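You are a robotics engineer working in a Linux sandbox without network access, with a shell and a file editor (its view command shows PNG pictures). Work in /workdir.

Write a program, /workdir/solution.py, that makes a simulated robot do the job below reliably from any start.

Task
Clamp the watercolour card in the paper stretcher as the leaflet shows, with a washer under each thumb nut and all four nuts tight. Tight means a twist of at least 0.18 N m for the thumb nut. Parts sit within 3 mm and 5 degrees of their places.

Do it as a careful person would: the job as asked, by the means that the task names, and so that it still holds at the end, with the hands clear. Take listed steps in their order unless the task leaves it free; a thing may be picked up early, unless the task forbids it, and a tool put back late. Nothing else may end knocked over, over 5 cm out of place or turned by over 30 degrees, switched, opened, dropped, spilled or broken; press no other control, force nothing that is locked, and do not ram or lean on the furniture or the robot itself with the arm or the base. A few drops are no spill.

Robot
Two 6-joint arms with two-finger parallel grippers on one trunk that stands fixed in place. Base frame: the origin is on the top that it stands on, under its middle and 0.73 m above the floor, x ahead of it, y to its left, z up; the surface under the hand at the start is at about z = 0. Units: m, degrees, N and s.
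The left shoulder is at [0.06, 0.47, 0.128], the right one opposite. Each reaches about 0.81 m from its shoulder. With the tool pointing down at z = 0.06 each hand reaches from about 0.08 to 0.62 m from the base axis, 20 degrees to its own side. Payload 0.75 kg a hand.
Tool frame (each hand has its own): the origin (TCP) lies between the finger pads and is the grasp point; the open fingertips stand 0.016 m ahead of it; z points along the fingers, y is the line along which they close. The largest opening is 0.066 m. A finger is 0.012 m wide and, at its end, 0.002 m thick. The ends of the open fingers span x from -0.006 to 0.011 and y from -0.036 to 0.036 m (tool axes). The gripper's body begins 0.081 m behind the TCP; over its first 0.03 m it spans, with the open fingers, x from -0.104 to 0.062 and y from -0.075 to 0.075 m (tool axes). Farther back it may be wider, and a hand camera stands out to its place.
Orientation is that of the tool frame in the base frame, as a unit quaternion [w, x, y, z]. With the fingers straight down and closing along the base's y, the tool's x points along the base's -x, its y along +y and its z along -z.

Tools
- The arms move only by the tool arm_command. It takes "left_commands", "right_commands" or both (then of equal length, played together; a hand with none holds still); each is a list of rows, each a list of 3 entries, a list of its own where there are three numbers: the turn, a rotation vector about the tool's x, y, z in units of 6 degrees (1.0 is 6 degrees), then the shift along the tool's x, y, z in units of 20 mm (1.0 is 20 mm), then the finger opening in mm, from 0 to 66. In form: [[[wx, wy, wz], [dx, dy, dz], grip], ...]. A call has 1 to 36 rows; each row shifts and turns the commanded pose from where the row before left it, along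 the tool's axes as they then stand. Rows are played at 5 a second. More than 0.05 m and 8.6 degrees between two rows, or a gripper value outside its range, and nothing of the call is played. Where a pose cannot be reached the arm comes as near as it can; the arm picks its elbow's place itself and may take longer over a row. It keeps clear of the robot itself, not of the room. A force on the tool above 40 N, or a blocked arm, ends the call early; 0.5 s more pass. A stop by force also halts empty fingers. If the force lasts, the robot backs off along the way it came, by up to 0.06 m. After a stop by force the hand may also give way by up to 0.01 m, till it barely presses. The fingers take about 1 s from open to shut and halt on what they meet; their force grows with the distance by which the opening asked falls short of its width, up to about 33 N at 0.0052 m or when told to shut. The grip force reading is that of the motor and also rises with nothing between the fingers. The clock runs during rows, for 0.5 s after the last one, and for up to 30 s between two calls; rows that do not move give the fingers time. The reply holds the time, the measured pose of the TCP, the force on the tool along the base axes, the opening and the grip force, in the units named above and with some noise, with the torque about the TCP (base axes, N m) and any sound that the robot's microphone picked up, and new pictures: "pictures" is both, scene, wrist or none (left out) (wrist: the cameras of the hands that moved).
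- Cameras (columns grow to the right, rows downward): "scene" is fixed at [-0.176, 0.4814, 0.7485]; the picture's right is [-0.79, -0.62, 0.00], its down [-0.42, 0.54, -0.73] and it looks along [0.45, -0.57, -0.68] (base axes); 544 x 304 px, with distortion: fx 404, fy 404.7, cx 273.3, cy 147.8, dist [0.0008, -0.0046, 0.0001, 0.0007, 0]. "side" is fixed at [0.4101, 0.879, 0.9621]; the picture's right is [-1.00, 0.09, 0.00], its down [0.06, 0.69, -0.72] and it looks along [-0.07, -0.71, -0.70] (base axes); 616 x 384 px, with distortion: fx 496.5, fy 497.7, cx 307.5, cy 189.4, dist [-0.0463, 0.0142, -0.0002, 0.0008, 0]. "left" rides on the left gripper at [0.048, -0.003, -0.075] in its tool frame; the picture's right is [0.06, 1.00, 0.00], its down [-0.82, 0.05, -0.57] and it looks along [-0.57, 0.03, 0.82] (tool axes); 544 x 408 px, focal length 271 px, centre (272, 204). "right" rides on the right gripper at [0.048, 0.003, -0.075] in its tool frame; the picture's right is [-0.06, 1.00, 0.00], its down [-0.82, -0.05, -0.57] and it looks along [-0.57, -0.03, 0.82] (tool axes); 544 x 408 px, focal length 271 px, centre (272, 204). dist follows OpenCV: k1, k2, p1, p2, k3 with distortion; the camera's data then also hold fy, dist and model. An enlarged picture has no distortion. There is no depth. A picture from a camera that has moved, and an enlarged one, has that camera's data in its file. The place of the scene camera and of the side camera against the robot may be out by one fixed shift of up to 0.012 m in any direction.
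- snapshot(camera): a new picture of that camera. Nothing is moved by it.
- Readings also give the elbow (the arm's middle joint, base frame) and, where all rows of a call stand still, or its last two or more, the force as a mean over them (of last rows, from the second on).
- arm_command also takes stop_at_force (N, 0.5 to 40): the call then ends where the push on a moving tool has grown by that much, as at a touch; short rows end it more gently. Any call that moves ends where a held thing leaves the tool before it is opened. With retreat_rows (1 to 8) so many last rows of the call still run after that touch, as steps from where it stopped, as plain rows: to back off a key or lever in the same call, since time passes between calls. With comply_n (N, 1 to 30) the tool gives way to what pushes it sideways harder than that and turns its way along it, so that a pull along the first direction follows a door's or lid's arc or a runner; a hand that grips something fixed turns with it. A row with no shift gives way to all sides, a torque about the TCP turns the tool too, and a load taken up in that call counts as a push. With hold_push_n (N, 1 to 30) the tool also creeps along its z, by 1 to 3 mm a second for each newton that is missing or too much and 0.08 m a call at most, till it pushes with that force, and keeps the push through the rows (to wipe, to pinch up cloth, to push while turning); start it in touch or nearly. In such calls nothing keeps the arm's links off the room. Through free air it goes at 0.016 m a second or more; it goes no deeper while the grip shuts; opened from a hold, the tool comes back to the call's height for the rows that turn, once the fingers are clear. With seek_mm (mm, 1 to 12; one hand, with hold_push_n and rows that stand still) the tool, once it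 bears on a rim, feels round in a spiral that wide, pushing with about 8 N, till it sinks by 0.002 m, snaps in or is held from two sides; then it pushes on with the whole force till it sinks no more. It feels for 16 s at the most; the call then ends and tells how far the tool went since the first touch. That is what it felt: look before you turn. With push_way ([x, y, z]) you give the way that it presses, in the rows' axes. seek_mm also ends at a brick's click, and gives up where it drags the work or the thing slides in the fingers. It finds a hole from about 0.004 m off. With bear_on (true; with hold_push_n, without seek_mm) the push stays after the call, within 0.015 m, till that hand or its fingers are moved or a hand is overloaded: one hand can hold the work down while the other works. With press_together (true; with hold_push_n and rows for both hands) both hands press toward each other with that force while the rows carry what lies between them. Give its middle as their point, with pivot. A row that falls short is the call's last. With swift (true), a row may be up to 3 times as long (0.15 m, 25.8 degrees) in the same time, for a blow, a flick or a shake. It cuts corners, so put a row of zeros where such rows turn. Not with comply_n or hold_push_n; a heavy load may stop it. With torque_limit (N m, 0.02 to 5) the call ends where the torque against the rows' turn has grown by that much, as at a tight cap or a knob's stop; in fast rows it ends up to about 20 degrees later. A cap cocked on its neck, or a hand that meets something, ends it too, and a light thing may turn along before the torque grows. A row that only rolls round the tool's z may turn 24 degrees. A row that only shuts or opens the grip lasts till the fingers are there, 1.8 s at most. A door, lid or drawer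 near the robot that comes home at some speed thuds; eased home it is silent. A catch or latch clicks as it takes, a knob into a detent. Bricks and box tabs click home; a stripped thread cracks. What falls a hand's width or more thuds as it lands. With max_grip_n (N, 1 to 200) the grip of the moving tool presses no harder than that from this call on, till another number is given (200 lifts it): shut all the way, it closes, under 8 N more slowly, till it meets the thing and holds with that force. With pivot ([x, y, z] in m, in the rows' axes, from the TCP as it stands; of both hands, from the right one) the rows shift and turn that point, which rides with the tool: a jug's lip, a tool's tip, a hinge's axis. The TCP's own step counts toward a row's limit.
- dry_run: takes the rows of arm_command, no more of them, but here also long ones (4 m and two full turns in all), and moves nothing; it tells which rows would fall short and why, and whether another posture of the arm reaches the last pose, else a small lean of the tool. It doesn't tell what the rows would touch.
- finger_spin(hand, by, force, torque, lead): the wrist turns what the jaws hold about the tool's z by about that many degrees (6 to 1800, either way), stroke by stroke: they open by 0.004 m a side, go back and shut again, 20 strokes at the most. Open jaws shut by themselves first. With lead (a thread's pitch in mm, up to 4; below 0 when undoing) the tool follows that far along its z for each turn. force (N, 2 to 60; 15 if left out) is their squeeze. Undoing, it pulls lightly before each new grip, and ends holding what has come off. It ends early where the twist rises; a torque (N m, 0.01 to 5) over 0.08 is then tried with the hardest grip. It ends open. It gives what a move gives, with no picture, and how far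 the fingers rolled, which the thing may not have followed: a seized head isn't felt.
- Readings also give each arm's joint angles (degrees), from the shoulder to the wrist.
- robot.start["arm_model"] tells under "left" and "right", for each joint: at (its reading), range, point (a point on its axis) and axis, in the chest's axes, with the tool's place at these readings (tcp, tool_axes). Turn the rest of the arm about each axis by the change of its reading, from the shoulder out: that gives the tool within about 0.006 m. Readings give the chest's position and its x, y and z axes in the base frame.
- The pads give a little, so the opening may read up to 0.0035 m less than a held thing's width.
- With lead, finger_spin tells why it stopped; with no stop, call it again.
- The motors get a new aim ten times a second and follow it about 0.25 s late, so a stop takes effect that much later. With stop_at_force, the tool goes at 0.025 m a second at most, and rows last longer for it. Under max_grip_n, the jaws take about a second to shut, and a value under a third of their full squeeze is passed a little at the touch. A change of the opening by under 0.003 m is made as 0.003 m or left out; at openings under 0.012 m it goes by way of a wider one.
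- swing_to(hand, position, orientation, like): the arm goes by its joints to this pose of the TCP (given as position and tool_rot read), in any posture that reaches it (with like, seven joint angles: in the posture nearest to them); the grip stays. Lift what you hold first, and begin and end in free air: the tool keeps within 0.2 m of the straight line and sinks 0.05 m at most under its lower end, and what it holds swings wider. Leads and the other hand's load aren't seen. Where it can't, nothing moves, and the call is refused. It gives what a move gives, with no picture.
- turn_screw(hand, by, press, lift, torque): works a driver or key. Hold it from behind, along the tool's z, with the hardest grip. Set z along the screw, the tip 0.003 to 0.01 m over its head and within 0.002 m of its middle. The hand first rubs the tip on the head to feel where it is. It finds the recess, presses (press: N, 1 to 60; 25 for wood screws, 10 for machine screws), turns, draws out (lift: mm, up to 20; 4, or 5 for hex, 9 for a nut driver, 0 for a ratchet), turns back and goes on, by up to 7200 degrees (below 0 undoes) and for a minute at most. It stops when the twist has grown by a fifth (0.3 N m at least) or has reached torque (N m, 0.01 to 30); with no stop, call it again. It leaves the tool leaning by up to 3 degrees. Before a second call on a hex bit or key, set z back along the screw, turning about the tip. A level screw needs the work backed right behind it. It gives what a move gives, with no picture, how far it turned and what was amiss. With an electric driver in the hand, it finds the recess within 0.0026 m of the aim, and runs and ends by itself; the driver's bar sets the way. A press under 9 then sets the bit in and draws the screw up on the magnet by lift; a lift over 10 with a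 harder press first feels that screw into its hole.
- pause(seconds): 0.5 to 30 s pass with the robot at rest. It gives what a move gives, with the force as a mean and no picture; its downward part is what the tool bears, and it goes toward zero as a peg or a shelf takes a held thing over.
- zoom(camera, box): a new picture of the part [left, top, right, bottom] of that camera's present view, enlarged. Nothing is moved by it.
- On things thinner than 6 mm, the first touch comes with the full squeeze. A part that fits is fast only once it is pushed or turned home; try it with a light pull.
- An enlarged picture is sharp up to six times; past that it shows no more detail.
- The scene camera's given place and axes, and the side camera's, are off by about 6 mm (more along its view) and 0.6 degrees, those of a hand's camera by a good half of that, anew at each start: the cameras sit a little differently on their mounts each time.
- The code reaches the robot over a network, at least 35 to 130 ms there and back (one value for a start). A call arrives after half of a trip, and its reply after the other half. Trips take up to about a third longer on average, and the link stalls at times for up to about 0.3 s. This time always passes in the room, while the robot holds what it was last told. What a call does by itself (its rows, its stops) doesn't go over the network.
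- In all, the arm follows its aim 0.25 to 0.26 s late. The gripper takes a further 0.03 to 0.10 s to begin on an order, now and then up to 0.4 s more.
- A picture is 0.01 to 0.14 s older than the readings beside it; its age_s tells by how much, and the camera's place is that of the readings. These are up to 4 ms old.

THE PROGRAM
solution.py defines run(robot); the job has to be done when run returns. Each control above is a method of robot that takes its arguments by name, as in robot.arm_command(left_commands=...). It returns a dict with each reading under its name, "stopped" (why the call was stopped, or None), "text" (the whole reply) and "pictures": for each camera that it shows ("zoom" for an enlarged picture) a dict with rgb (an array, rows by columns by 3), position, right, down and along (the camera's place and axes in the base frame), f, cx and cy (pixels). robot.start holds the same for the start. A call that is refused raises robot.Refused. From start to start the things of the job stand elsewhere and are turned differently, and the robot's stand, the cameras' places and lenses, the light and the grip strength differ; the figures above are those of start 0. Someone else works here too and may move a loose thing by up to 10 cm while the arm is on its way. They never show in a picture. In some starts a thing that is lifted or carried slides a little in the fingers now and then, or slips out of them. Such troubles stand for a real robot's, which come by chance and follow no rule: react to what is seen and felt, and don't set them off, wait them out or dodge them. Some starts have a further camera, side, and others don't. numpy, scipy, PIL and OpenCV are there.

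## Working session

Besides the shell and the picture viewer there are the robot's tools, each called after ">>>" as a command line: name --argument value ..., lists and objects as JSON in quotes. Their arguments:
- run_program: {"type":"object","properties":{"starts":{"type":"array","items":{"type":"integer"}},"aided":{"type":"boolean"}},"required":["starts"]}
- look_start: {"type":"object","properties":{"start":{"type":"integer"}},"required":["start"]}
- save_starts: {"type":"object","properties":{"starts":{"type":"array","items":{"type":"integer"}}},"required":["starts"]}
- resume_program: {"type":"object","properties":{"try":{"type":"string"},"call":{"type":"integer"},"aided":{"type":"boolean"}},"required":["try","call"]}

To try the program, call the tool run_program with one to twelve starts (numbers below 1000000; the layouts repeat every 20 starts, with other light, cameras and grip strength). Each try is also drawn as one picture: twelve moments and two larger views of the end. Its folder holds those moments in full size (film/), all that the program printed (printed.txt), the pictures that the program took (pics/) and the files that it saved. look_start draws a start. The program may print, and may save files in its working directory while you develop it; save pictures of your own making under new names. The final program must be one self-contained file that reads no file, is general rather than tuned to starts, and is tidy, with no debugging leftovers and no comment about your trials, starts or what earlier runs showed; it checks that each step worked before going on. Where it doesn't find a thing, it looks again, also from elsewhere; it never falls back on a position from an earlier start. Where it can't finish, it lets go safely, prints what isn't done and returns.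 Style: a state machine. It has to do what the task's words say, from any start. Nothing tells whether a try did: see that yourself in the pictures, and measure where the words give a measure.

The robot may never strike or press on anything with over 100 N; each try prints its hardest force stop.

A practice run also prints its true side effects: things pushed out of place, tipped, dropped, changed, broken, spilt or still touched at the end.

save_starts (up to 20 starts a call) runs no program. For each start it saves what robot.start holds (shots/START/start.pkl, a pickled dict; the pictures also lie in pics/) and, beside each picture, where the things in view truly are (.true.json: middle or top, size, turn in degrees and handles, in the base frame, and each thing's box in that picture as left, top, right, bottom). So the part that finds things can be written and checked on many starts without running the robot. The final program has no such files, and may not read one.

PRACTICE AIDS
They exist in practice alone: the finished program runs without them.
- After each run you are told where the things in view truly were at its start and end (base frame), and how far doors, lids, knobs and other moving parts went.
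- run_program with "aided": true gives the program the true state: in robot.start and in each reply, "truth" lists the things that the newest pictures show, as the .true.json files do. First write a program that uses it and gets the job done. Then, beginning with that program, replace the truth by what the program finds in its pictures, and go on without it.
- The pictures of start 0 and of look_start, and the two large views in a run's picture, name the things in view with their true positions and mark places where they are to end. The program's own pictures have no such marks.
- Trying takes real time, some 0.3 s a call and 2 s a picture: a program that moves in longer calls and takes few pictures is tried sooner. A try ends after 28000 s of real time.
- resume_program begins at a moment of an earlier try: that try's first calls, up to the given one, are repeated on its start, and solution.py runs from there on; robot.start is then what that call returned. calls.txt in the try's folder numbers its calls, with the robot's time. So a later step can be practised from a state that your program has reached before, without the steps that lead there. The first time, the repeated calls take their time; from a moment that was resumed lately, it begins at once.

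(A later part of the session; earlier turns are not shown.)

```bash
cd /workdir; cat dev/src/58_parts.py dev/src/70_cell.py dev/src/72_eyes.py
```

```text
# ---------------------------------------------------------------- the parts

class Grip:
    """A way to hold a part: its pose in the tool's frame, the width between the pads, and how awkward it is."""

    def __init__(self, place, width, cost=0.0):
        self.place, self.width, self.cost = place, width, cost


def pinched(axes, point, at):
    """A part's pose in a tool that has these axes in the part's frame, with a point of the part at a spot."""
    return pose(np.subtract(at, axes.T @ point), axes.T)


def depth_for(reach, pitch):
    """How far behind the tips a point is held so that their lower corner reaches this far below it."""
    return (reach - TIP_WIDTH / 2 * abs(np.sin(np.radians(pitch)))) / np.cos(np.radians(pitch))


def bar_grips(span):
    """Grips on every face; those from which the hand's camera sees the bar's far end are better."""
    grips = []
    for roll, pitch, offset, short in product((0, 180, 90, -90), range(-40, 41, 10), np.linspace(-0.28, 0.28, 7) * span,
                                              (0.0025, 0.006, 0.009)):
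        width, height = (BAR_THICK, BAR_WIDTH) if roll % 180 else (BAR_WIDTH, BAR_THICK)
        at = (TIP_MIDDLE, 0, TIP - depth_for(height / 2 - short, pitch))
        grip = Grip(pinched(about(AHEAD, roll) @ leaning(0, pitch), offset * AHEAD, at), width,
                    0.15 * abs(pitch) + 200 * abs(offset) + 2000 * (short - 0.0025))
        grip.cost += 12 * (angle_between(apply(grip.place, (span + BAR_WIDTH) / 2 * AHEAD) - LENS, UP) > 69)
        grips.append(grip)
    return grips


def washer_grips():
    reach = WASHER_THICK / 2 + 0.0012
    return [Grip(pinched(leaning(0, pitch), (0, 0, 0), (TIP_MIDDLE, 0, TIP - depth_for(reach, pitch))),
                 2 * WASHER_RADIUS, 0.6 * abs(pitch)) for pitch in range(-24, 25, 4)]


def nut_grips():
    head = (NUT_HEIGHT - NUT_HEAD) / 2 * UP
    return [Grip(pinched(leaning(0, pitch), head, (0.001 + 0.002 * abs(np.sin(np.radians(pitch))), 0, TIP - depth)),
                 2 * NUT_RADIUS, 0.1 * abs(pitch) + 1500 * (0.0075 - depth))
            for pitch in range(-180, 180, 5) for depth in (0.0075, 0.0055, 0.0035, 0.0015)]


def tipped(tilts):
    """Axes that lean by each of the tilts, in so many directions."""
    return [about(UP, 360 * step / count) @ about(AHEAD, tilt) for tilt, count in tilts for step in range(count)]


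class Kind:
    """A sort of part: its looks and its bulk, how it may lie and be held, and where it belongs.

    Its mouths are the lower openings of its holes; its twins are the turns that leave it as it is;
    its drop is the height over its seat at which it is let go.
    """

    def __init__(self, name, shape, half, radius, seats, distance, stances, grips=(), mouths=(), drop=0.0):
        self.name, self.shape, self.seats, self.distance = name, shape, seats, distance
        self.stances, self.mouths, self.drop = stances, np.array(mouths, float), drop
        self.grips = sorted(grips, key=lambda grip: grip.cost)
        self.half, self.radius = np.array(half, float), radius
        self.size = self.half + (radius, radius, 0)
        self.twins = np.array([pose(axes=about(UP, angle)) for angle in range(0, 360, 15 if radius else 180)])
        if radius:
            rim = [about(UP, angle)[:, 0] * radius for angle in range(0, 360, 30)]
        else:
            rim = [(x, y, 0) for x in np.linspace(-half[0], half[0], 25) for y in (-half[1], half[1])]
            rim += [(x, y, 0) for x in (-half[0], half[0]) for y in np.arange(-half[1], half[1], 0.01)]
        self.cloud = np.array([np.add(point, z * UP) for point in rim for z in (-half[2], half[2])])

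    def solid(self, place):
        return solid(place, self.half, self.radius)


def bar_kind(name, span, colour, tabs, seats, distance):
    stances = [about(LEFT, pitch) @ about(AHEAD, roll)
               for rolls, pitches in (((0, 180), (0, 11, -11)), ((33, -33, 147, -147, 90, -90), (0,)))
               for pitch in pitches for roll in rolls]
    return Kind(name, bar_shape(span, colour, tabs), ((span + BAR_WIDTH) / 2, BAR_WIDTH / 2, BAR_THICK / 2), 0,
                seats, distance, stances, bar_grips(span),
                [(side * span / 2, 0, (tabs - 1) * BAR_THICK / 4) for side in (-1, 1)])


CARD = Kind("card", slab_shape(CARD_HALF, CARD_THICK / 2, -CARD_THICK / 2, "white", 0.005),
            (*CARD_HALF, CARD_THICK / 2), 0, [pose(-CARD_THICK / 2 * UP)], 0.26, [np.eye(3)])
LONG_BAR = bar_kind("long bar", LONG_SPAN, "green", -1,
                    [pose((side * SHORT_SPAN / 2, 0, BAR_THICK / 2), about(UP, 90)) for side in (1, -1)], 0.2)
SHORT_BAR = bar_kind("short bar", SHORT_SPAN, "red", 1,
                     [pose((0, side * LONG_SPAN / 2, BAR_THICK / 2)) for side in (1, -1)], 0.18)
WASHER = Kind("washer", washer_shape(), (0, 0, WASHER_THICK / 2), WASHER_RADIUS,
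              [pose(stud + (BAR_THICK + WASHER_THICK / 2) * UP) for stud in STUDS], 0.135,
              tipped([(0, 1), (25, 4)]), washer_grips(), [-WASHER_THICK / 2 * UP], 0.003)
NUT = Kind("thumb nut", nut_shape(), (0, 0, NUT_HEIGHT / 2), NUT_RADIUS,
           [pose(stud + (BAR_THICK + WASHER_THICK + NUT_HEIGHT / 2) * UP) for stud in STUDS], 0.14,
           tipped([(0, 1), (180, 1), (35, 8), (90, 12), (145, 6)]), nut_grips(), [-NUT_HEIGHT / 2 * UP],
           THREAD_LENGTH)
KINDS = (CARD, LONG_BAR, SHORT_BAR, WASHER, NUT)


class Part:
    """One part: where it was last seen, and how far along it is."""

    def __init__(self, kind, place):
        self.kind, self.place = kind, place
        self.seat = None
        self.tight = self.done = False
        self.setbacks = 0


# ---------------------------------------------------------------- both arms at the work top

class Cell:
    """The two arms and what is known about the things before them."""

    def __init__(self, robot):
        self.robot = robot
        self.left, self.right = self.arms = Arm(robot, "left"), Arm(robot, "right")
        self.base = None
        self.base_shape = base_shape()
        self.fixed = []
        self.parts = []
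        self.chance, self.restless = np.random.default_rng(0), 0

    def add(self, part):
        """Lists a part; a card or washer found well above the board rests on a stand."""
        self.parts.append(part)
        height = part.place[2, 3] - self.base[2, 3] + BASE_TOP
        beside = (np.abs(apply(inverse(self.base), part.place[:3, 3])[:2]) > BASE_HALF).any()
        if part.kind in (CARD, WASHER) and beside and height > BOARD_TOP + 0.006:
            half = (CARD_HALF[0] + 0.006, CARD_HALF[1] - 0.039) if part.kind is CARD else (0.004, 0.004)
            self.fixed.append(solid(part.place @ pose(-(0.02 + part.kind.half[2]) * UP), (*half, 0.019)))

    def whim(self):
        """A chance cost, so that a step that has failed is tried another way."""
        return self.chance.uniform(0, self.restless)

    def holder(self, part):
        return next((arm for arm in self.arms if arm.part is part), None)

    def lying(self, without=None):
        return [part for part in self.parts if part is not without and not self.holder(part)]

    def solids(self, without=None):
        return self.fixed + [part.kind.solid(part.place) for part in self.lying(without)]

    def screens(self, without=None):
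        """The shapes that may hide a part from a camera."""
        return [(self.base_shape, self.base)] + [(part.kind.shape, part.place) for part in self.lying(without)]

    def other(self, arm):
        return self.left if arm is self.right else self.right

    def obstacles(self, arm):
        """All that an arm has to keep clear of; the other arm counts while it holds a part."""
        other = self.other(arm)
        return self.solids() + (other.solids() + [other.part.kind.solid(other.tool @ other.grip)] if other.part else [])

    def room_for(self, arm, tool, solids=None):
        """How far a hand in this pose, and what it holds, stay from everything else."""
        points, pads = hand_cloud(round(max(arm.opening, arm.gap), 3))
        if arm.part:
            load = apply(arm.grip, arm.part.kind.cloud)
            points, pads = np.r_[points, load], np.r_[pads, np.zeros(len(load))]
        return clearance(solids or self.obstacles(arm), apply(tool, points), pads)

    def route(self, arm, goal):
        """A path of joints to the goal that climbs over whatever lies between."""
        solids = self.obstacles(arm)
        ends = [arm.tool, arm.calibration.tool(goal)]
        rooms = np.array([self.room_for(arm, end, solids) - 0.002 for end in ends])

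        def clear(joints, wanted):
            tool = arm.calibration.tool(joints)
            away = np.array([np.linalg.norm(difference(tool, end) * (0.1, 0.1, 0.1, 1, 1, 1)) for end in ends])
            return self.room_for(arm, tool, solids) >= min(wanted, *(rooms + 10 * (wanted - 0.008) * away))

        for wanted, degrees in product((0.03, 0.015, 0.008), (0, 3, 6, 10, 15, 22, 30)):
            lift = np.radians([0, -degrees, 0, 0, degrees, 0])
            stops = [np.clip(joints + lift, *arm.chain.limits.T) for joints in (arm.joints, goal)] if degrees else []
            stops = [arm.joints, *stops, goal]
            path = [joints for pair in zip(stops, stops[1:]) for joints in arm.steps(*pair)]
            if all(clear((before + after) / 2, wanted) and clear(after, wanted)
                   for before, after in zip([arm.joints] + path, path)):
                return path
        raise Trouble(f"there is no free way for the {arm.name} arm")

    def travel(self, arm, goal, **options):
        """Takes an arm to the given joints, once the other one is out of its way."""
        if not self.other(arm).part:
            self.park(self.other(arm))
        self.go(arm, goal, **options)

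    def go(self, arm, goal, **options):
        if not arm.anchored:
            arm.anchor()
        arm.bias = np.zeros(6)
        if arm.follow(self.route(arm, goal), **options):
            raise Trouble(f"the {arm.name} arm was stopped on its way")

    def park(self, arm):
        goal = arm.chain.solve(pose(np.r_[arm.chain.shoulder[:2] + (0.24, -0.04 * arm.chain.side), 0.24], leaning(0)))
        if np.abs(goal - arm.joints).max() > 0.1:
            self.go(arm, goal, rest=0)

    def viewpoints(self, arm, point, distance, pitches=(-35, -15, 5, 25, 45)):
        """Joints, tool poses and lines of sight with which the hand's camera looks at a point."""
        for yaw, pitch in product(range(-180, 180, 20), pitches):
            tool = arm.aimed(leaning(yaw, pitch), point, -0.4, distance)
            joints = arm.solve(tool, 3)
            if joints is not None:
                yield joints, tool, point - apply(tool, arm.calibration.eye()[:3, 3])

    def viewpoint(self, arm, points, distance, unlike=(), screens=()):
        """The joints for a clear view of some points, from another side than the given sights; or None."""
        middle, options = points.mean(0), []
        for joints, tool, sight in self.viewpoints(arm, middle, distance):
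            cost = (100 * (1 - arm.sees(tool, points).mean()) + 0.4 * abs(angle_between(sight, -UP) - 25)
                    + sum(max(0, 50 - angle_between(sight, other)) for other in unlike)
                    + 0.1 * arm.effort(joints) + 2 * self.whim())
            options.append((cost, joints, tool, middle - sight))
        best = (np.inf, None)
        for cost, joints, tool, eye in sorted(options, key=lambda option: option[0]):
            if cost < best[0] and self.room_for(arm, tool) > 0.015:
                hidden = [shape.hides(apply(inverse(at), eye), apply(inverse(at), points)) for shape, at in screens]
                best = min(best, (cost + 100 * np.any(hidden, 0).mean(), joints), key=lambda option: option[0])
        return best[1]

    def sight_base(self, arm, shot):
        """The base in a hand's picture as a sighting, or None."""
        view, calibration = arm.view(shot), arm.calibration
        doubt = calibration.doubt(shot[1], self.base) + spread(0.3, 0.001)

        def rating(fit):
            return fit.support * overlap(view, self.base_shape, fit.place) ** 2 * (fit.count > 60)

        fit = Fit([view], self.base_shape, self.base, 4 * doubt, (5, 3, 3))
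        for step in np.random.default_rng(0).multivariate_normal(np.zeros(6), doubt + spread(1, 0.003), 10):
            if rating(fit) > 0.8:
                break
            guess = slide_onto(view, self.base_shape, moved(self.base, step), 54)
            other = Fit([view], self.base_shape, guess, 4 * doubt + spread(2, 0.006), (24, 16, 10, 5, 3, 3))
            fit = max(fit, other, key=rating)
        return calibration.sighting(shot[1], self.base, view.camera, fit) if rating(fit) > 0.7 else None

    def sight_fingers(self, arm, shot):
        view = View(shot[0], arm.gains, arm.calibration.eye())
        fit = Fit([view], fingers_shape(shot[2]), np.eye(4), spread(1, 0.004), (16, 8, 4, 3))
        return arm.calibration.sighting(None, np.eye(4), view.camera, fit) if fit.support > 0.6 else None

    def calibration_postures(self, arm, count):
        """Postures that look at the base and differ as much as they can, a plain one first."""
        postures = []
        for yaw, pitch, roll, distance in product(range(0, 360, 20), (-25, -5, 15), (-20, 0, 20), (0.24, 0.31)):
            tool = arm.aimed(leaning(yaw, pitch, roll), self.base[:3, 3], -0.3, distance)
            joints = arm.solve(tool, 5)
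            if joints is not None and self.room_for(arm, tool) > 0.045:
                postures.append(joints)
        chosen = [self.viewpoint(arm, apply(self.base, self.base_shape.points), 0.36)]
        while len(chosen) < count:
            apart = np.linalg.norm((np.array(postures)[:, None] - chosen) * (3, 2, 2, 1.5, 1.5, 0.7), axis=2)
            chosen.append(postures[apart.min(1).argmax()])
        return chosen[:1] + sorted(chosen[1:], key=lambda joints: joints[5])

    def calibrate(self, arm):
        """Looks at the base from many postures. Returns the shots, or None if they do not agree."""
        shots, sightings = [], []
        for joints in self.calibration_postures(arm, 10):
            self.travel(arm, joints, look=True, rest=2)
            shots.append(arm.shot())
            sightings += filter(None, [self.sight_base(arm, shots[-1])])
            arm.calibration.learn(sightings)
        for _ in range(2):
            bases = list(filter(None, (self.sight_base(arm, shot) for shot in shots)))
            fingers = list(filter(None, (self.sight_fingers(arm, shot) for shot in shots[::3])))
            arm.sightings = bases + fingers
            arm.calibration.learn(arm.sightings)
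        agreed = sum(arm.calibration.miss(sighting) < 3 for sighting in bases)
        return shots if agreed >= 7 and fingers else None


# ---------------------------------------------------------------- keeping track of the parts

class Lookout:
    """Finds the parts with the hands' cameras and keeps the cell's list of them true."""

    def __init__(self, cell):
        self.cell = cell
        self.lookalikes = []

    def allowed(self, kind, without=None):
        """A test for the places where a part of this kind may yet turn up."""
        cell = self.cell
        taken = [(inverse(part.place), part.kind.size[:2] + 0.009 * (kind is WASHER))
                 for part in cell.lying(without) if part.kind is not CARD or kind is CARD]
        taken += [(inverse(place), other.size[:2]) for other, place in self.lookalikes if other is kind]

        def test(points):
            x, y, _ = np.moveaxis(apply(inverse(cell.base), points), -1, 0)
            free = (x > -0.29) & (x < BOARD_HALF[0] + 0.03) & (y > -0.58) & (y < np.where(x < -0.17, 0.5, 0.42))
            for arm in cell.arms:
                free &= np.linalg.norm(points[..., :2] - arm.chain.shoulder[:2], axis=-1) > 0.1
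            for back, size in taken:
                free &= (np.abs(apply(back, points)[..., :2]) > size).any(-1)
            return free
        return test

    def missing(self, kind):
        return len(kind.seats) - sum(part.kind is kind for part in self.cell.parts)

    def gather(self, views):
        """Adds to the list what the views show of the parts that are missing from it."""
        for kind in (CARD, LONG_BAR, SHORT_BAR, NUT, WASHER):
            fits = search(kind, views, self.allowed(kind), self.cell.screens()) if self.missing(kind) else ()
            for fit in sorted(fits, key=lambda fit: -fit.rating):
                say('   candidate', kind.name, '%.2f %.2f' % (fit.rating, fit.weakest), fit.place[:3, 3] * 1000)
                if self.missing(kind) and fit.rating > 0.6 and self.allowed(kind)(fit.place[:3, 3]):
                    self.cell.add(Part(kind, tidied(kind, fit.place)))

    def survey(self, views=()):
        """Looks over the whole work top, and once more from elsewhere if a part is still missing."""
        cell, views = self.cell, list(views)
        spots = apply(cell.base, [(x, y, -0.02) for x in np.arange(-0.28, 0.19, 0.02) for y in np.arange(-0.57, 0.5, 0.02)])
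        spots = spots[self.allowed(CARD)(spots) | (np.abs(apply(inverse(cell.base), spots)[:, 1]) < 0.4)]

        def cover(shown, eye):
            sight = eye - spots
            return shown * (sight[:, 2] / np.linalg.norm(sight, axis=1)) ** 3

        covered = sum(cover(view.shows(view.project(spots)), view.camera[:3, 3]) for view in views)
        for wanted in (0.6, 1.8):
            for arm in sorted(cell.arms, key=lambda arm: abs(arm.tool[1, 3])):
                mine = spots[:, 1] * arm.chain.side > -0.02
                options = [(joints, cover(arm.sees(tool, spots), point - sight))
                           for point in spots[mine][::53] for joints, tool, sight in cell.viewpoints(arm, point, 0.35, (0, 20))
                           if cell.room_for(arm, tool, cell.fixed) > 0.06]
                for _ in range(6):
                    gains = [np.minimum(gain, np.maximum(wanted - covered, 0))[mine].sum() for _, gain in options]
                    best = np.argmax([gain * (1 - arm.effort(joints) / 400) for gain, (joints, _) in zip(gains, options)])
                    if gains[best] < 4:
                        break
                    joints, gain = options.pop(best)
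                    arm.opening = WIDE_OPEN
                    cell.travel(arm, joints, look=True)
                    views.append(arm.view())
                    covered = covered + gain
            self.gather(views)
            if not any(self.missing(kind) for kind in KINDS):
                return

    def close_views(self, arm, kind, place, without, count=2, unlike=()):
        cell, views, sights = self.cell, [], list(unlike)
        points = apply(place, kind.cloud)
        for _ in range(count):
            for distance in kind.distance * np.array([1, 1.3, 1.7]):
                joints = cell.viewpoint(arm, points, distance, sights, cell.screens(without))
                if joints is not None:
                    arm.opening = WIDE_OPEN
                    cell.travel(arm, joints, look=True)
                    views.append(arm.view())
                    sights.append(place[:3, 3] - views[-1].camera[:3, 3])
                    break
        return views

    def confirm(self, arm, part):
        """Makes sure from the hand's newest picture that a part is still there, and corrects its place."""
        fit = rated_fit(part.kind, [arm.view()], part.place, spread(0.7, [0.002, 0.002, 0.001]), (8, 5, 3),
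                        self.cell.screens(part))
        say('   check', part.kind.name, '%.2f %.2f' % (fit.rating, fit.weakest), mm(difference(fit.place, part.place)), true(arm, part=part, place=fit.place))
        if fit.rating < 0.5 or fit.weakest < 0.2:
            raise Trouble(f"the {part.kind.name} has been moved")
        part.place = shifted(part.place, fit.place[:3, 3] - part.place[:3, 3])

    def check_grip(self, arm, keep=True):
        """Sees how the held part sits in the fingers. A passing strain is not kept as its grip."""
        kind, tool = arm.part.kind, arm.tool
        play = spread((3, 10, 3) if kind.radius else (2, 3, 1), (0.003, 0.0005, 0.003), arm.grip[:3, 3], TIP * UP)
        axes = np.kron(np.eye(2), tool[:3, :3])
        fit = rated_fit(kind, [arm.view()], tool @ arm.grip, axes @ play @ axes.T, (14, 8, 4, 3))
        say('   grip', kind.name, '%.2f %.2f %.2f' % (fit.rating, fit.support, fit.weakest), mm(difference(inverse(tool) @ fit.place, arm.grip)), 'gap %.1f' % (1000 * arm.gap))
        if fit.rating < 0.45 or abs(arm.gap - arm.width) > 0.004:
            raise Trouble(f"the {kind.name} is not where it should be in the fingers")
        arm.part.place = fit.place
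        if keep:
            arm.grip = inverse(tool) @ fit.place

    def measure_grip(self, arm):
        """The other hand looks how a part sits in the fingers."""
        part, tool = arm.part, arm.tool
        views = self.close_views(self.cell.other(arm), part.kind, tool @ arm.grip, part)
        doubt = spread(4, 0.006, apply(tool, arm.grip[:3, 3]), apply(tool, TIP * UP))
        own = [] if part.kind is CARD else [arm.view()]
        fit = rated_fit(part.kind, views + own, tool @ arm.grip, doubt, (24, 14, 8, 5, 3)[2 * len(own):])
        say('   measured %.2f %.2f' % (fit.rating, fit.weakest), len(views), mm(difference(fit.place, tool @ arm.grip)), true(arm, place=fit.place))
        if fit.rating < 0.55:
            raise Trouble(f"the {part.kind.name} is not where it should be in the fingers")
        part.place, arm.grip = fit.place, inverse(tool) @ fit.place

    def track_base(self, views):
        """Follows the base, which has some play between its cleats, and with it the parts on it."""
        cell = self.cell
        fit = Fit(views, cell.base_shape, cell.base, spread((0.01, 0.01, 0.5), (0.0015, 0.0015, 0.0001)), (7, 4, 3),
                  [(part.kind.shape, part.place) for part in cell.parts])
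        say('   base %.2f %.2f' % (fit.support, fit.weakest), fit.count, mm(difference(fit.place, cell.base)))
        if fit.support > 0.5:
            for part in cell.parts:
                if part.seat is not None:
                    part.place = fit.place @ inverse(cell.base) @ part.place
            cell.base = fit.place

    def seat_miss(self, arm, part, seat):
        """Looks at a part that was put on a seat. Returns how far its corners are from there, in the base's axes."""
        cell, kind = self.cell, part.kind
        views = self.close_views(arm, kind, cell.base @ kind.seats[seat], part)
        self.track_base(views)
        goal = cell.base @ kind.seats[seat]
        guess = shifted(goal, (kind is NUT and not part.tight) * THREAD_LENGTH * UP)
        doubt = spread((1, 1, 3), (0.005, 0.005, 0.001)) if kind is CARD else spread((3, 3, 0.5), (0.001, 0.001, 0.004))
        fit = rated_fit(kind, views, guess, doubt, (12, 7, 4, 3), cell.screens(part))
        say('   seated? %.2f %.2f' % (fit.rating, fit.weakest), len(views), mm(difference(fit.place, goal)), true(arm, part=part, place=fit.place))
        if fit.rating < 0.55:
            raise Trouble(f"the {kind.name} is not at its place")
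        part.place = fit.place
        return (apply(fit.place, kind.cloud) - apply(goal, kind.cloud)) @ cell.base[:3, :3]

    def inspect(self, arm, part):
        """Takes a close look at a part from two sides; follows it if it has been moved."""
        cell, kind = self.cell, part.kind
        for _ in range(3):
            views = self.close_views(arm, kind, part.place, part)
            if not views:
                break
            rough = pose(part.place[:3, 3], about(UP, heading(part.place[:3, 0])))
            fit = identify(kind, views, rough, cell.screens(part))
            alone = [rated_fit(kind, [view], fit.place, spread(0.5, 0.0007), (3,), cell.screens(part)).rating for view in views]
            say('   inspect',kind.name,fit.place[:3,3]*1000,'tilt %.0f'%angle_between(fit.place[:3,2],UP),'%.2f'%fit.rating,np.array(alone))
            if fit.rating > 0.68 and alone[-1] > 0.55:
                part.place = tidied(kind, fit.place)
                return
            window = {"middle": part.place[:2, 3], "reach": [0.13 + kind.size.max()] * 2}
            fit = next((fit for fit in search(kind, views[-1:], self.allowed(kind, part), cell.screens(part), **window)
                        if fit.rating > 0.6), None)
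            if fit is None:
                break
            part.place = fit.place
        cell.parts.remove(part)
        if kind is WASHER:
            self.lookalikes = self.lookalikes[-5:] + [(kind, part.place)]
        raise Trouble(f"a {kind.name} is not where it was seen")
```

```bash
cd /workdir; cat dev/src/75_plan.py dev/src/80_hands.py dev/src/82_card.py dev/src/85_nuts.py
```

```text
# ---------------------------------------------------------------- choosing arms and grips

def way_out(tool):
    """The steepest way up that runs along the pads; straight back if they lie nearly level."""
    roll = tool[..., 2:3, 1]
    return np.where(np.abs(roll) < 0.65, (UP - roll * tool[..., :3, 1]) / np.sqrt(1.0001 - roll ** 2), -tool[..., :3, 2])


def tidied(kind, place):
    """A measured pose without the slight lean that is only noise; round parts get a level y axis."""
    axis = place[:3, 2] * (np.sign(place[2, 2]) if kind is WASHER else 1)
    level = {WASHER: 14, NUT: 7}.get(kind, 2.5)
    for upright in (UP, -UP):
        axis = upright if angle_between(axis, upright) < level else axis
    if not kind.radius:
        return pose(place[:3, 3], swing(place[:3, 2], axis) @ place[:3, :3])
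    return pose(place[:3, 3], about(UP, heading(axis)) @ about(LEFT, angle_between(axis, UP)))


def cheapest(options, default=None):
    return min(options, key=lambda option: option[0], default=default)


class Move:
    """One arm takes a part in one grip and brings it to a goal: a seat, a place to rest, or the other hand."""

    def __init__(self, cost, arm, grip, twin, goal, seat=None, aloft=False):
        self.cost, self.arm, self.grip, self.twin = cost, arm, grip, twin
        self.goal, self.seat, self.aloft = goal, seat, aloft


class Planner:
    """Finds the least awkward way to get a part to a free seat, or to a place on the way there."""

    RELAY = 20

    def __init__(self, cell):
        self.cell = cell

    def hold(self, arm, kind, place, grip, solids, limit=np.inf, rise=HOVER, lowest=-0.6):
        """The cost and the twin of the best pose in which an arm has a part at a place; inf if none beats the limit."""
        tools = place @ kind.twins @ inverse(grip.place)
        best = (np.inf, None)
        if tools[:, 2, 2].min() > lowest:
            return best
        above = tools.copy()
        above[:, :3, 3] += rise * way_out(tools)
        costs = np.array([1, 0.5]) @ arm.strain(np.r_[tools, above]).reshape(2, -1)
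        costs += np.where(tools[:, 2, 2] > lowest, np.inf, 6 * np.arccos(-0.9999 * tools[:, 2, 2]) + 20 * abs(tools[:, 2, 1]))
        points, pads = hand_cloud(round(grip.width + FINGER_ROOM, 3))
        for index in np.argsort(costs):
            if costs[index] >= min(limit, best[0] - 2):
                break
            hand, way = apply(tools[index], points), way_out(tools[index])
            if clearance(solids, hand + 0.002 * (kind is WASHER) * way, pads) > 0.0002:
                tight = ramp(clearance(solids, hand + 0.007 * way, pads), 0.005, 0)
                best = cheapest([best, (costs[index] + 12 * tight, kind.twins[index])])
        return best

    def seat_goals(self, kind):
        """Where a part is let go at each free seat."""
        taken = [part.seat for part in self.cell.parts if part.kind is kind]
        return [(0, shifted(self.cell.base @ seat, kind.drop * UP), index)
                for index, seat in enumerate(kind.seats) if index not in taken]

    def carry(self, part, goals, grips, limit=np.inf):
        """The best move to one of the goals, which are given as (cost, place, seat); or None."""
        kind, solids, best = part.kind, self.cell.solids(part), None
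        giver = self.cell.holder(part)
        around = {"solids": solids + giver.solids(), "lowest": 0.5} if giver else {"solids": solids}
        for grip, arm in product(grips, self.cell.arms):
            if arm is not giver and goals and grip.cost + goals[0][0] < limit:
                taking, twin = self.hold(arm, kind, part.place, grip, limit=limit - grip.cost - goals[0][0], **around)
                for cost, goal, seat in goals:
                    cost += grip.cost + taking + self.cell.whim()
                    if cost < limit:
                        cost += self.hold(arm, kind, goal, grip, solids, limit - cost)[0]
                    if cost < limit:
                        best, limit = Move(cost, arm, grip, twin, goal, seat), cost
        return best

    def seating_grips(self, part, arm, grips):
        """Those of the grips in which an arm can seat a part, as (cost, arm, grip), the best first."""
        solids, goals = self.cell.solids(part), self.seat_goals(part.kind)
        options = [(grip.cost + min(self.hold(arm, part.kind, goal, grip, solids)[0] for _, goal, _ in goals), arm, grip)
                   for grip in grips]
        return sorted((option for option in options if option[0] < np.inf), key=lambda option: option[0])

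    def rests(self, part, stances, onward):
        """The best free and flat places to lay a part in some stance, for one of (cost, arm, grip) to follow."""
        cell, kind, solids, spots, goals = self.cell, part.kind, self.cell.solids(part), [], []
        for x, y, (level, cost) in product(np.arange(-0.225, 0.12, 0.03), np.arange(-0.3, 0.36, 0.02),
                                           ((BOARD_TOP, 0), (0, 3), (BASE_TOP, 15))):
            spot = apply(cell.base, (x, y, level - BASE_TOP))
            if clearance(solids, spot[None] + 0.03 * UP) > 0.024 and clearance(cell.fixed, spot[None] - 0.002 * UP) < 0:
                spots.append((cost + 20 * np.linalg.norm(spot - part.place[:3, 3]), spot))
        for (cost, spot), stance in product(sorted(spots, key=lambda option: option[0]), stances):
            axes, cost = cell.base[:3, :3] @ stance, cost + self.RELAY
            place = pose(spot - (kind.cloud @ axes.T)[:, 2].min() * UP, axes)
            worst = further = goals[15][0] - cost if len(goals) > 15 else np.inf
            for extra, arm, grip in onward:
                if extra < further:
                    further = min(further, extra + self.hold(arm, kind, place, grip, solids, further - extra)[0])
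            outline = (kind.cloud * (1 + 0.005 / kind.size)) @ axes.T * (1, 1, 0) + spot
            if (further < worst and clearance(solids, outline + 0.005 * UP) > 0.003
                    and all(clearance(cell.fixed, point[None]) < 0 for point in outline[::6] - 0.002 * UP)):
                goals.append((cost + further, shifted(place, 0.0015 * UP), None))
                goals.sort(key=lambda goal: goal[0])
        return goals[:24]

    def meeting(self, part):
        """A move that holds a bar out in the air, so that the other hand can take it by another face."""
        cell, kind, pairs = self.cell, part.kind, []
        points, pads = hand_cloud(round(BAR_WIDTH + FINGER_ROOM, 3))
        for giver in cell.arms:
            takes = [(grip.cost, grip, *self.hold(giver, kind, part.place, grip, cell.solids(part))) for grip in kind.grips]
            takes = sorted((take for take in takes if take[2] < np.inf), key=lambda take: take[0] + take[2])
            puts = self.seating_grips(part, cell.other(giver), kind.grips)
            for (own, first, taking, twin), (putting, _, second), other in product(takes[:40], puts[:40], kind.twins):
                tools = inverse(first.place), other @ inverse(second.place)
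                if clearance(hand_solids(tools[0]), apply(tools[1], points), pads) > 0.012:
                    pairs.append((own + taking + putting, giver, first, twin, tools))
        best = None
        for cost, giver, grip, twin, tools in sorted(pairs, key=lambda pair: pair[0])[:20]:
            for y, yaw, roll in product((-0.05, 0, 0.05), range(0, 360, 45), range(0, 360, 45)):
                place = pose((cell.base[0, 3] - 0.03, y, 0.18), about(UP, yaw) @ about(AHEAD, roll))
                hands = [(arm, place @ tool) for arm, tool in zip((giver, cell.other(giver)), tools)]
                if all(tool[2, 2] < 0.1 and tool[1, 2] * arm.chain.side < 0.1 for arm, tool in hands):
                    total = cost + sum(arm.strain(tool) for arm, tool in hands)
                    if total < (best.cost if best else np.inf):
                        best = Move(total, giver, grip, twin, place, aloft=True)
        return best

    def relay(self, part, stances, onward, limit=np.inf):
        """A move to a place of rest. A nut may be let go a little askew, and then tips into its stance."""
        goals = self.rests(part, stances, onward)
        move = self.carry(part, goals, part.kind.grips, limit)
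        if move or part.kind is not NUT or limit < np.inf:
            return move
        askew = [(cost, shifted(place @ pose(axes=axes), 0.002 * UP), None)
                 for cost, place, _ in goals[:8] for axes in tipped([(18, 8)])]
        return self.carry(part, askew, part.kind.grips)

    def plan(self, part):
        """The next move of a bar, washer or nut. A nut can only be seated when held nearly along its axis."""
        kind = part.kind
        seating = [grip for grip in kind.grips if grip.place[2, 2] < (-0.97 if kind is NUT else -0.5)]
        move = self.carry(part, self.seat_goals(kind), seating)
        if self.cell.holder(part) or (move and move.cost < self.RELAY + 20):
            return move
        onward = [option for arm in self.cell.arms for option in self.seating_grips(part, arm, seating[:40])[:3]]
        if part.place[2, 2] > -0.5:
            stances = [np.eye(3)] if kind.radius else [np.eye(3), about(UP, 90)]
            move = self.relay(part, stances, onward, move.cost - 5 if move else np.inf) or move
        if move or kind is WASHER:
            return move
        if kind is not NUT:
            return self.meeting(part)
        onward = [(0, arm, grip) for arm, grip in product(self.cell.arms, kind.grips)
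                  if abs(angle_between(grip.place[:3, 2], -UP) - 45) < 1 and grip.cost < 8]
        return self.relay(part, [about(UP, yaw) @ about(LEFT, 90) for yaw in range(0, 360, 45)], onward)


# ---------------------------------------------------------------- taking and placing

class Handler:
    """The moves of a hand with a bar, a washer or a nut."""

    TIPS = np.array([TIP * UP])

    def __init__(self, cell, lookout, planner):
        self.cell, self.lookout, self.planner = cell, lookout, planner

    def take(self, part, move):
        """Takes a part from where it lies, or from the other hand."""
        cell, arm, grip = self.cell, move.arm, move.grip
        giver = cell.holder(part)

        def grasp(back=0.0):
            tool = part.place @ move.twin @ inverse(grip.place)
            return shifted(tool, back * way_out(tool))

        arm.opening = grip.width + FINGER_ROOM
        cell.travel(arm, arm.reach(grasp(HOVER)), look=True, rest=2)
        self.lookout.confirm(arm, part)
        arm.glide(grasp(0.012), look=True)
        arm.settle(grasp(0.012), self.TIPS, 0.0015, 0.003)
        self.lookout.confirm(arm, part)
        arm.glide(grasp(), free=False, look=True)
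        arm.settle(grasp(), self.TIPS, 0.002, 0.0012, tries=4)
        say('   at grasp', mm(difference(arm.tool, grasp())), arm.force)
        self.lookout.confirm(arm, part)
        held = inverse(arm.tool) @ part.place @ move.twin
        arm.set_fingers(0.0)
        say('   shut gap %.1f' % (1000 * arm.gap))
        if not -0.004 < arm.gap - grip.width < 0.003:
            raise Trouble(f"the fingers missed the {part.kind.name}")
        if giver:
            self.release(giver)
        arm.part, arm.grip, arm.width = part, pose(held[:3, 3] * (1, 0, 1), grip.place[:3, :3]), grip.width
        over_base = (np.abs(apply(inverse(cell.base), part.place[:3, 3])[:2]) < BASE_HALF).all() and not giver
        arm.glide(shifted(arm.tool, (HOVER + 0.015 * over_base) * way_out(arm.tool)), look=True, rest=2)
        self.lookout.check_grip(arm)
        say(true(arm, 'lifted'))

    def bring(self, arm, goal, rise):
        """Takes the held part to some height over a place. Returns the twin that suits the arm there."""
        kind = arm.part.kind
        _, twin = self.planner.hold(arm, kind, goal, Grip(arm.grip, arm.width), self.cell.fixed[:1], rise=rise)
        if twin is None:
            raise Trouble(f"the {kind.name} cannot be put there as it is held")
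        self.cell.travel(arm, arm.reach(shifted(goal @ twin, rise * UP) @ inverse(arm.grip)), look=True, rest=2)
        self.lookout.check_grip(arm)
        return twin

    def thread_on(self, arm, seat):
        """Lowers the held part over its studs, as far as it slides."""
        cell, kind = self.cell, arm.part.kind
        tips = STUD_HEIGHT - apply(kind.seats[seat], kind.mouths)[0, 2]
        twin = self.bring(arm, cell.base @ kind.seats[seat], tips + 0.012)
        say(true(arm, 'brought'))

        def lower(height, sideways=None, tries=6):
            tool = shifted(cell.base @ kind.seats[seat] @ twin, (tips + height) * UP) @ inverse(arm.grip)
            arm.glide(tool, stride=0.005, free=height > 0, look=True)
            if sideways:
                arm.settle(tool, apply(arm.grip, kind.mouths), sideways, tries=tries)
            say('   lower %.0f' % (1000 * height), mm(difference(arm.tool, tool)), arm.force, true(arm))

        def depth():
            self.lookout.check_grip(arm, keep=False)
            return cell.base[2, 3] + STUD_HEIGHT - apply(arm.part.place, kind.mouths)[:, 2].max()

        for attempt in range(4):
            if attempt:
                lower(0.012)
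                self.lookout.check_grip(arm)
                self.lookout.measure_grip(arm)
            self.lookout.track_base([arm.view()])
            lower(0.004, 0.0007)
            lower(-0.001, 0.0006, tries=3)
            lower(-0.006)
            entered = depth()
            say('   depth %.1f' % (1000 * entered))
            if entered > 0.002:
                break
        else:
            raise Trouble(f"the {kind.name} does not go onto its stud")
        lower(kind.drop - tips)
        say('   depth %.1f of %.1f' % (1000 * depth(), 1000 * tips))
        self.release(arm)

    def put_down(self, arm, goal):
        twin = self.bring(arm, goal, HOVER)
        for rise in (0.008, 0.0):
            tool = shifted(goal @ twin, rise * UP) @ inverse(arm.grip)
            arm.glide(tool, free=rise > 0, look=True)
            arm.settle(tool, self.TIPS, 0.003, 0.002, tries=2)
        say(true(arm, 'put down'))
        self.release(arm)

    def release(self, arm):
        arm.part.place, arm.part = arm.tool @ arm.grip, None
        arm.set_fingers(arm.width + FINGER_ROOM)
        arm.glide(shifted(arm.tool, HOVER * way_out(arm.tool)), rest=0)


# ---------------------------------------------------------------- the card

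class CardGrip:
    """A pinch on one of the card's short edges, and the hand's poses on the way into it and out of it.

    The hand is too bulky to lie level, so the lower finger first scoops the edge up till the card
    slopes as the hand does. The card is laid down the other way round: far edge first.
    """

    OPENING = 0.03
    BITE = 0.016
    STEEP = 46
    SLOPE = 18

    def __init__(self, end, offset, skew, side):
        self.edge = pose(axes=about(UP, end)) @ pose((offset, -CARD_HALF[1], -CARD_THICK / 2))
        self.axes = about(UP, skew) @ np.array([-side * AHEAD, side * UP, LEFT]).T
        self.side = side
        self.place = inverse(self.tool(np.eye(4), 0, (0, self.BITE, 0), CARD_THICK))
        self.cost = 200 * abs(offset) + 0.1 * abs(skew)

    def tool(self, card, pitch, tip, opening=OPENING):
        """The hand pitched down against the card, with its lower fingertip at a point counted from the edge."""
        return (card @ self.edge @ pose(tip, about(AHEAD, -pitch) @ self.axes)
                @ pose((-TIP_MIDDLE, self.side * opening / 2, -TIP)))

    def tilted(self, card, slope, span):
        """The card with the held edge raised about a line that far from it."""
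        hinge = card @ self.edge @ pose(span * LEFT)
        return hinge @ pose(axes=about(AHEAD, -slope)) @ inverse(hinge) @ card

    def bearing(self, card, slope, span, pitch):
        """The hand pitched so far from level, with the tilted card's edge on its lower pad."""
        return self.tool(self.tilted(card, slope, span), pitch - slope, about(AHEAD, slope - pitch) @ (self.BITE * LEFT))

    def way_in(self, card):
        return [self.tool(card, self.STEEP, (0, inward, height))
                for inward, height in ((-0.007, 0.03), (-0.007, -0.012), (0.011, -0.012))]

    def scoop(self, card):
        return [self.bearing(card, slope, 0.165, pitch)
                for slope, pitch in ((0, self.STEEP), (8, 36), (self.SLOPE - 1, self.SLOPE))]

    def way_out(self, card):
        span = 2 * CARD_HALF[1]
        return [self.bearing(card, self.SLOPE, span, self.SLOPE), self.bearing(card, 10, span, 38),
                self.tool(card, 58, (0, 0.005, 0.004)), self.tool(card, 58, (0, -0.012, 0.004)),
                self.tool(card, 58, (0, -0.014, 0.04))]


class CardHandler:
    """Takes the card off its rails, lays it on the base and nudges it home."""

    SPREAD = 0.05
    CREEP = 0.002

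    def __init__(self, cell, lookout):
        self.cell, self.lookout = cell, lookout

    def strain(self, arm, tools, solids):
        """How awkward some poses of the open hand are; inf if it cannot take them all."""
        strain = arm.strain(np.array(tools)).max()
        points, pads = hand_cloud(CardGrip.OPENING)
        room = min(clearance(solids, apply(tool, points), pads) for tool in tools) if strain < np.inf else 0
        return strain + 12 * ramp(room, 0.005, 0) if room > 0 else np.inf

    def plan(self, card):
        cell, best = self.cell, None
        solids = cell.solids(card)
        for arm, *shape in product(cell.arms, (0, 180), np.arange(-0.05, 0.051, 0.01), range(-40, 41, 10), (1, -1)):
            grip = CardGrip(*shape)
            cost = grip.cost + self.strain(arm, grip.way_in(card.place) + grip.scoop(card.place), solids)
            for twin in CARD.twins if cost < np.inf else ():
                goal = cell.base @ CARD.seats[0] @ twin
                total = cost + self.strain(arm, grip.way_out(goal), solids) + cell.whim()
                if total < (best.cost if best else np.inf):
                    best = Move(total, arm, grip, np.eye(4), goal, 0)
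        return best

    def take(self, card, move):
        cell, arm, grip = self.cell, move.arm, move.grip
        arm.opening = grip.OPENING
        cell.travel(arm, arm.reach(grip.way_in(card.place)[0]), look=True, rest=2)
        self.lookout.confirm(arm, card)
        above, before, under = grip.way_in(card.place)
        tips = np.array([TIP * UP])
        arm.settle(above, tips, 0.002)
        arm.glide(before, look=True)
        arm.settle(before, tips, 0.002, 0.0015, tries=3)
        say('   before', mm(difference(arm.tool, before)), arm.force)
        self.lookout.confirm(arm, card)
        arm.glide(under, stride=0.006, look=True)
        say('   under', mm(difference(arm.tool, under)), arm.force)
        arm.glide(*grip.scoop(card.place), stride=0.008, look=True)
        say('   scooped', mm(difference(arm.tool, grip.scoop(card.place)[-1])), arm.force)
        arm.set_fingers(0.0, look=True)
        say('   shut gap %.1f' % (1000 * arm.gap))
        if arm.gap > 0.005:
            raise Trouble("the fingers missed the card")
        arm.part, arm.grip, arm.width = card, grip.place, CARD_THICK
        arm.glide(shifted(arm.tool, 0.06 * UP), look=True)

    def lay(self, move):
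        cell, arm, grip = self.cell, move.arm, move.grip
        sloping = grip.tilted(move.goal, grip.SLOPE, 2 * CARD_HALF[1])
        sloping = shifted(sloping, -self.CREEP * (move.goal @ grip.edge)[:3, 1])
        cell.travel(arm, arm.reach(shifted(sloping, 0.05 * UP) @ inverse(arm.grip)), look=True)
        self.lookout.measure_grip(arm)
        card, over = arm.part, shifted(sloping, 0.008 * UP) @ inverse(arm.grip)
        arm.glide(shifted(over, 0.03 * UP), look=True)
        arm.settle(shifted(over, 0.03 * UP), apply(arm.grip, CARD.cloud), 0.0015, 0.004)
        arm.glide(over, look=True)
        arm.settle(over, apply(arm.grip, CARD.cloud), 0.001, 0.003)
        say('   over', mm(difference(arm.tool, over)), arm.force)
        arm.glide(shifted(over, -0.006 * UP), stride=0.004, free=False, look=True)
        say('   down', mm(difference(arm.tool, shifted(over, -0.006 * UP))), arm.force)
        slid = inverse(move.goal) @ sloping @ inverse(arm.grip) @ grip.place @ inverse(sloping) @ move.goal
        slid = slid[:3, 3] - self.CREEP * grip.edge[:3, 1]
        arm.part, card.place = None, move.goal
        arm.set_fingers(grip.OPENING, look=True)
        for tool in grip.way_out(move.goal @ pose(slid * (1, 1, 0))):
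            arm.glide(tool, stride=0.008, free=False, look=True)
            say('   out', mm(difference(arm.tool, tool)), arm.force)

    def nudge(self, card):
        """Lays the open fingertips on the card and drags it to the middle of the recess."""
        cell, tips = self.cell, np.array([(0, side * self.SPREAD / 2, TIP) for side in (-1, 1)])
        goal = max((cell.base @ CARD.seats[0] @ twin for twin in CARD.twins), key=lambda goal: goal[:3, 0] @ card.place[:3, 0])
        touches = [pose(card.place[:3, 3] + CARD_THICK / 2 * UP, leaning(yaw)) @ pose((-TIP_MIDDLE, 0, -TIP))
                   for yaw in range(0, 360, 30)]
        _, arm, touch = cheapest((arm.strain(touch), arm, touch) for arm in cell.arms for touch in touches)
        arm.opening = self.SPREAD
        cell.travel(arm, arm.reach(shifted(touch, HOVER * UP)))
        arm.glide(shifted(touch, 0.004 * UP), look=True)
        arm.settle(shifted(touch, 0.004 * UP), tips, 0.003)
        arm.glide(shifted(touch, -0.005 * UP), stride=0.004, free=False, look=True)
        shift = goal[:3, 3] - card.place[:3, 3]
        home = moved(arm.tool, np.r_[0, 0, difference(goal, card.place)[2], shift[:2], -0.004])
        say('   touch', mm(difference(arm.tool, touch)), arm.force)
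        arm.glide(home, stride=0.003, free=False, look=True)
        arm.settle(home, tips, 0.0008, 0.01, tries=4)
        say('   dragged', mm(difference(arm.tool, home)), arm.force)
        arm.glide(shifted(arm.tool, HOVER * UP), rest=0)
        card.place = goal


# ---------------------------------------------------------------- turning the nuts

class Tightener:
    """Turns a nut down its stud, stroke by stroke, and measures the twist at the end."""

    def __init__(self, cell, lookout):
        self.cell, self.lookout = cell, lookout

    def tighten(self, nut):
        nut.tight = True
```

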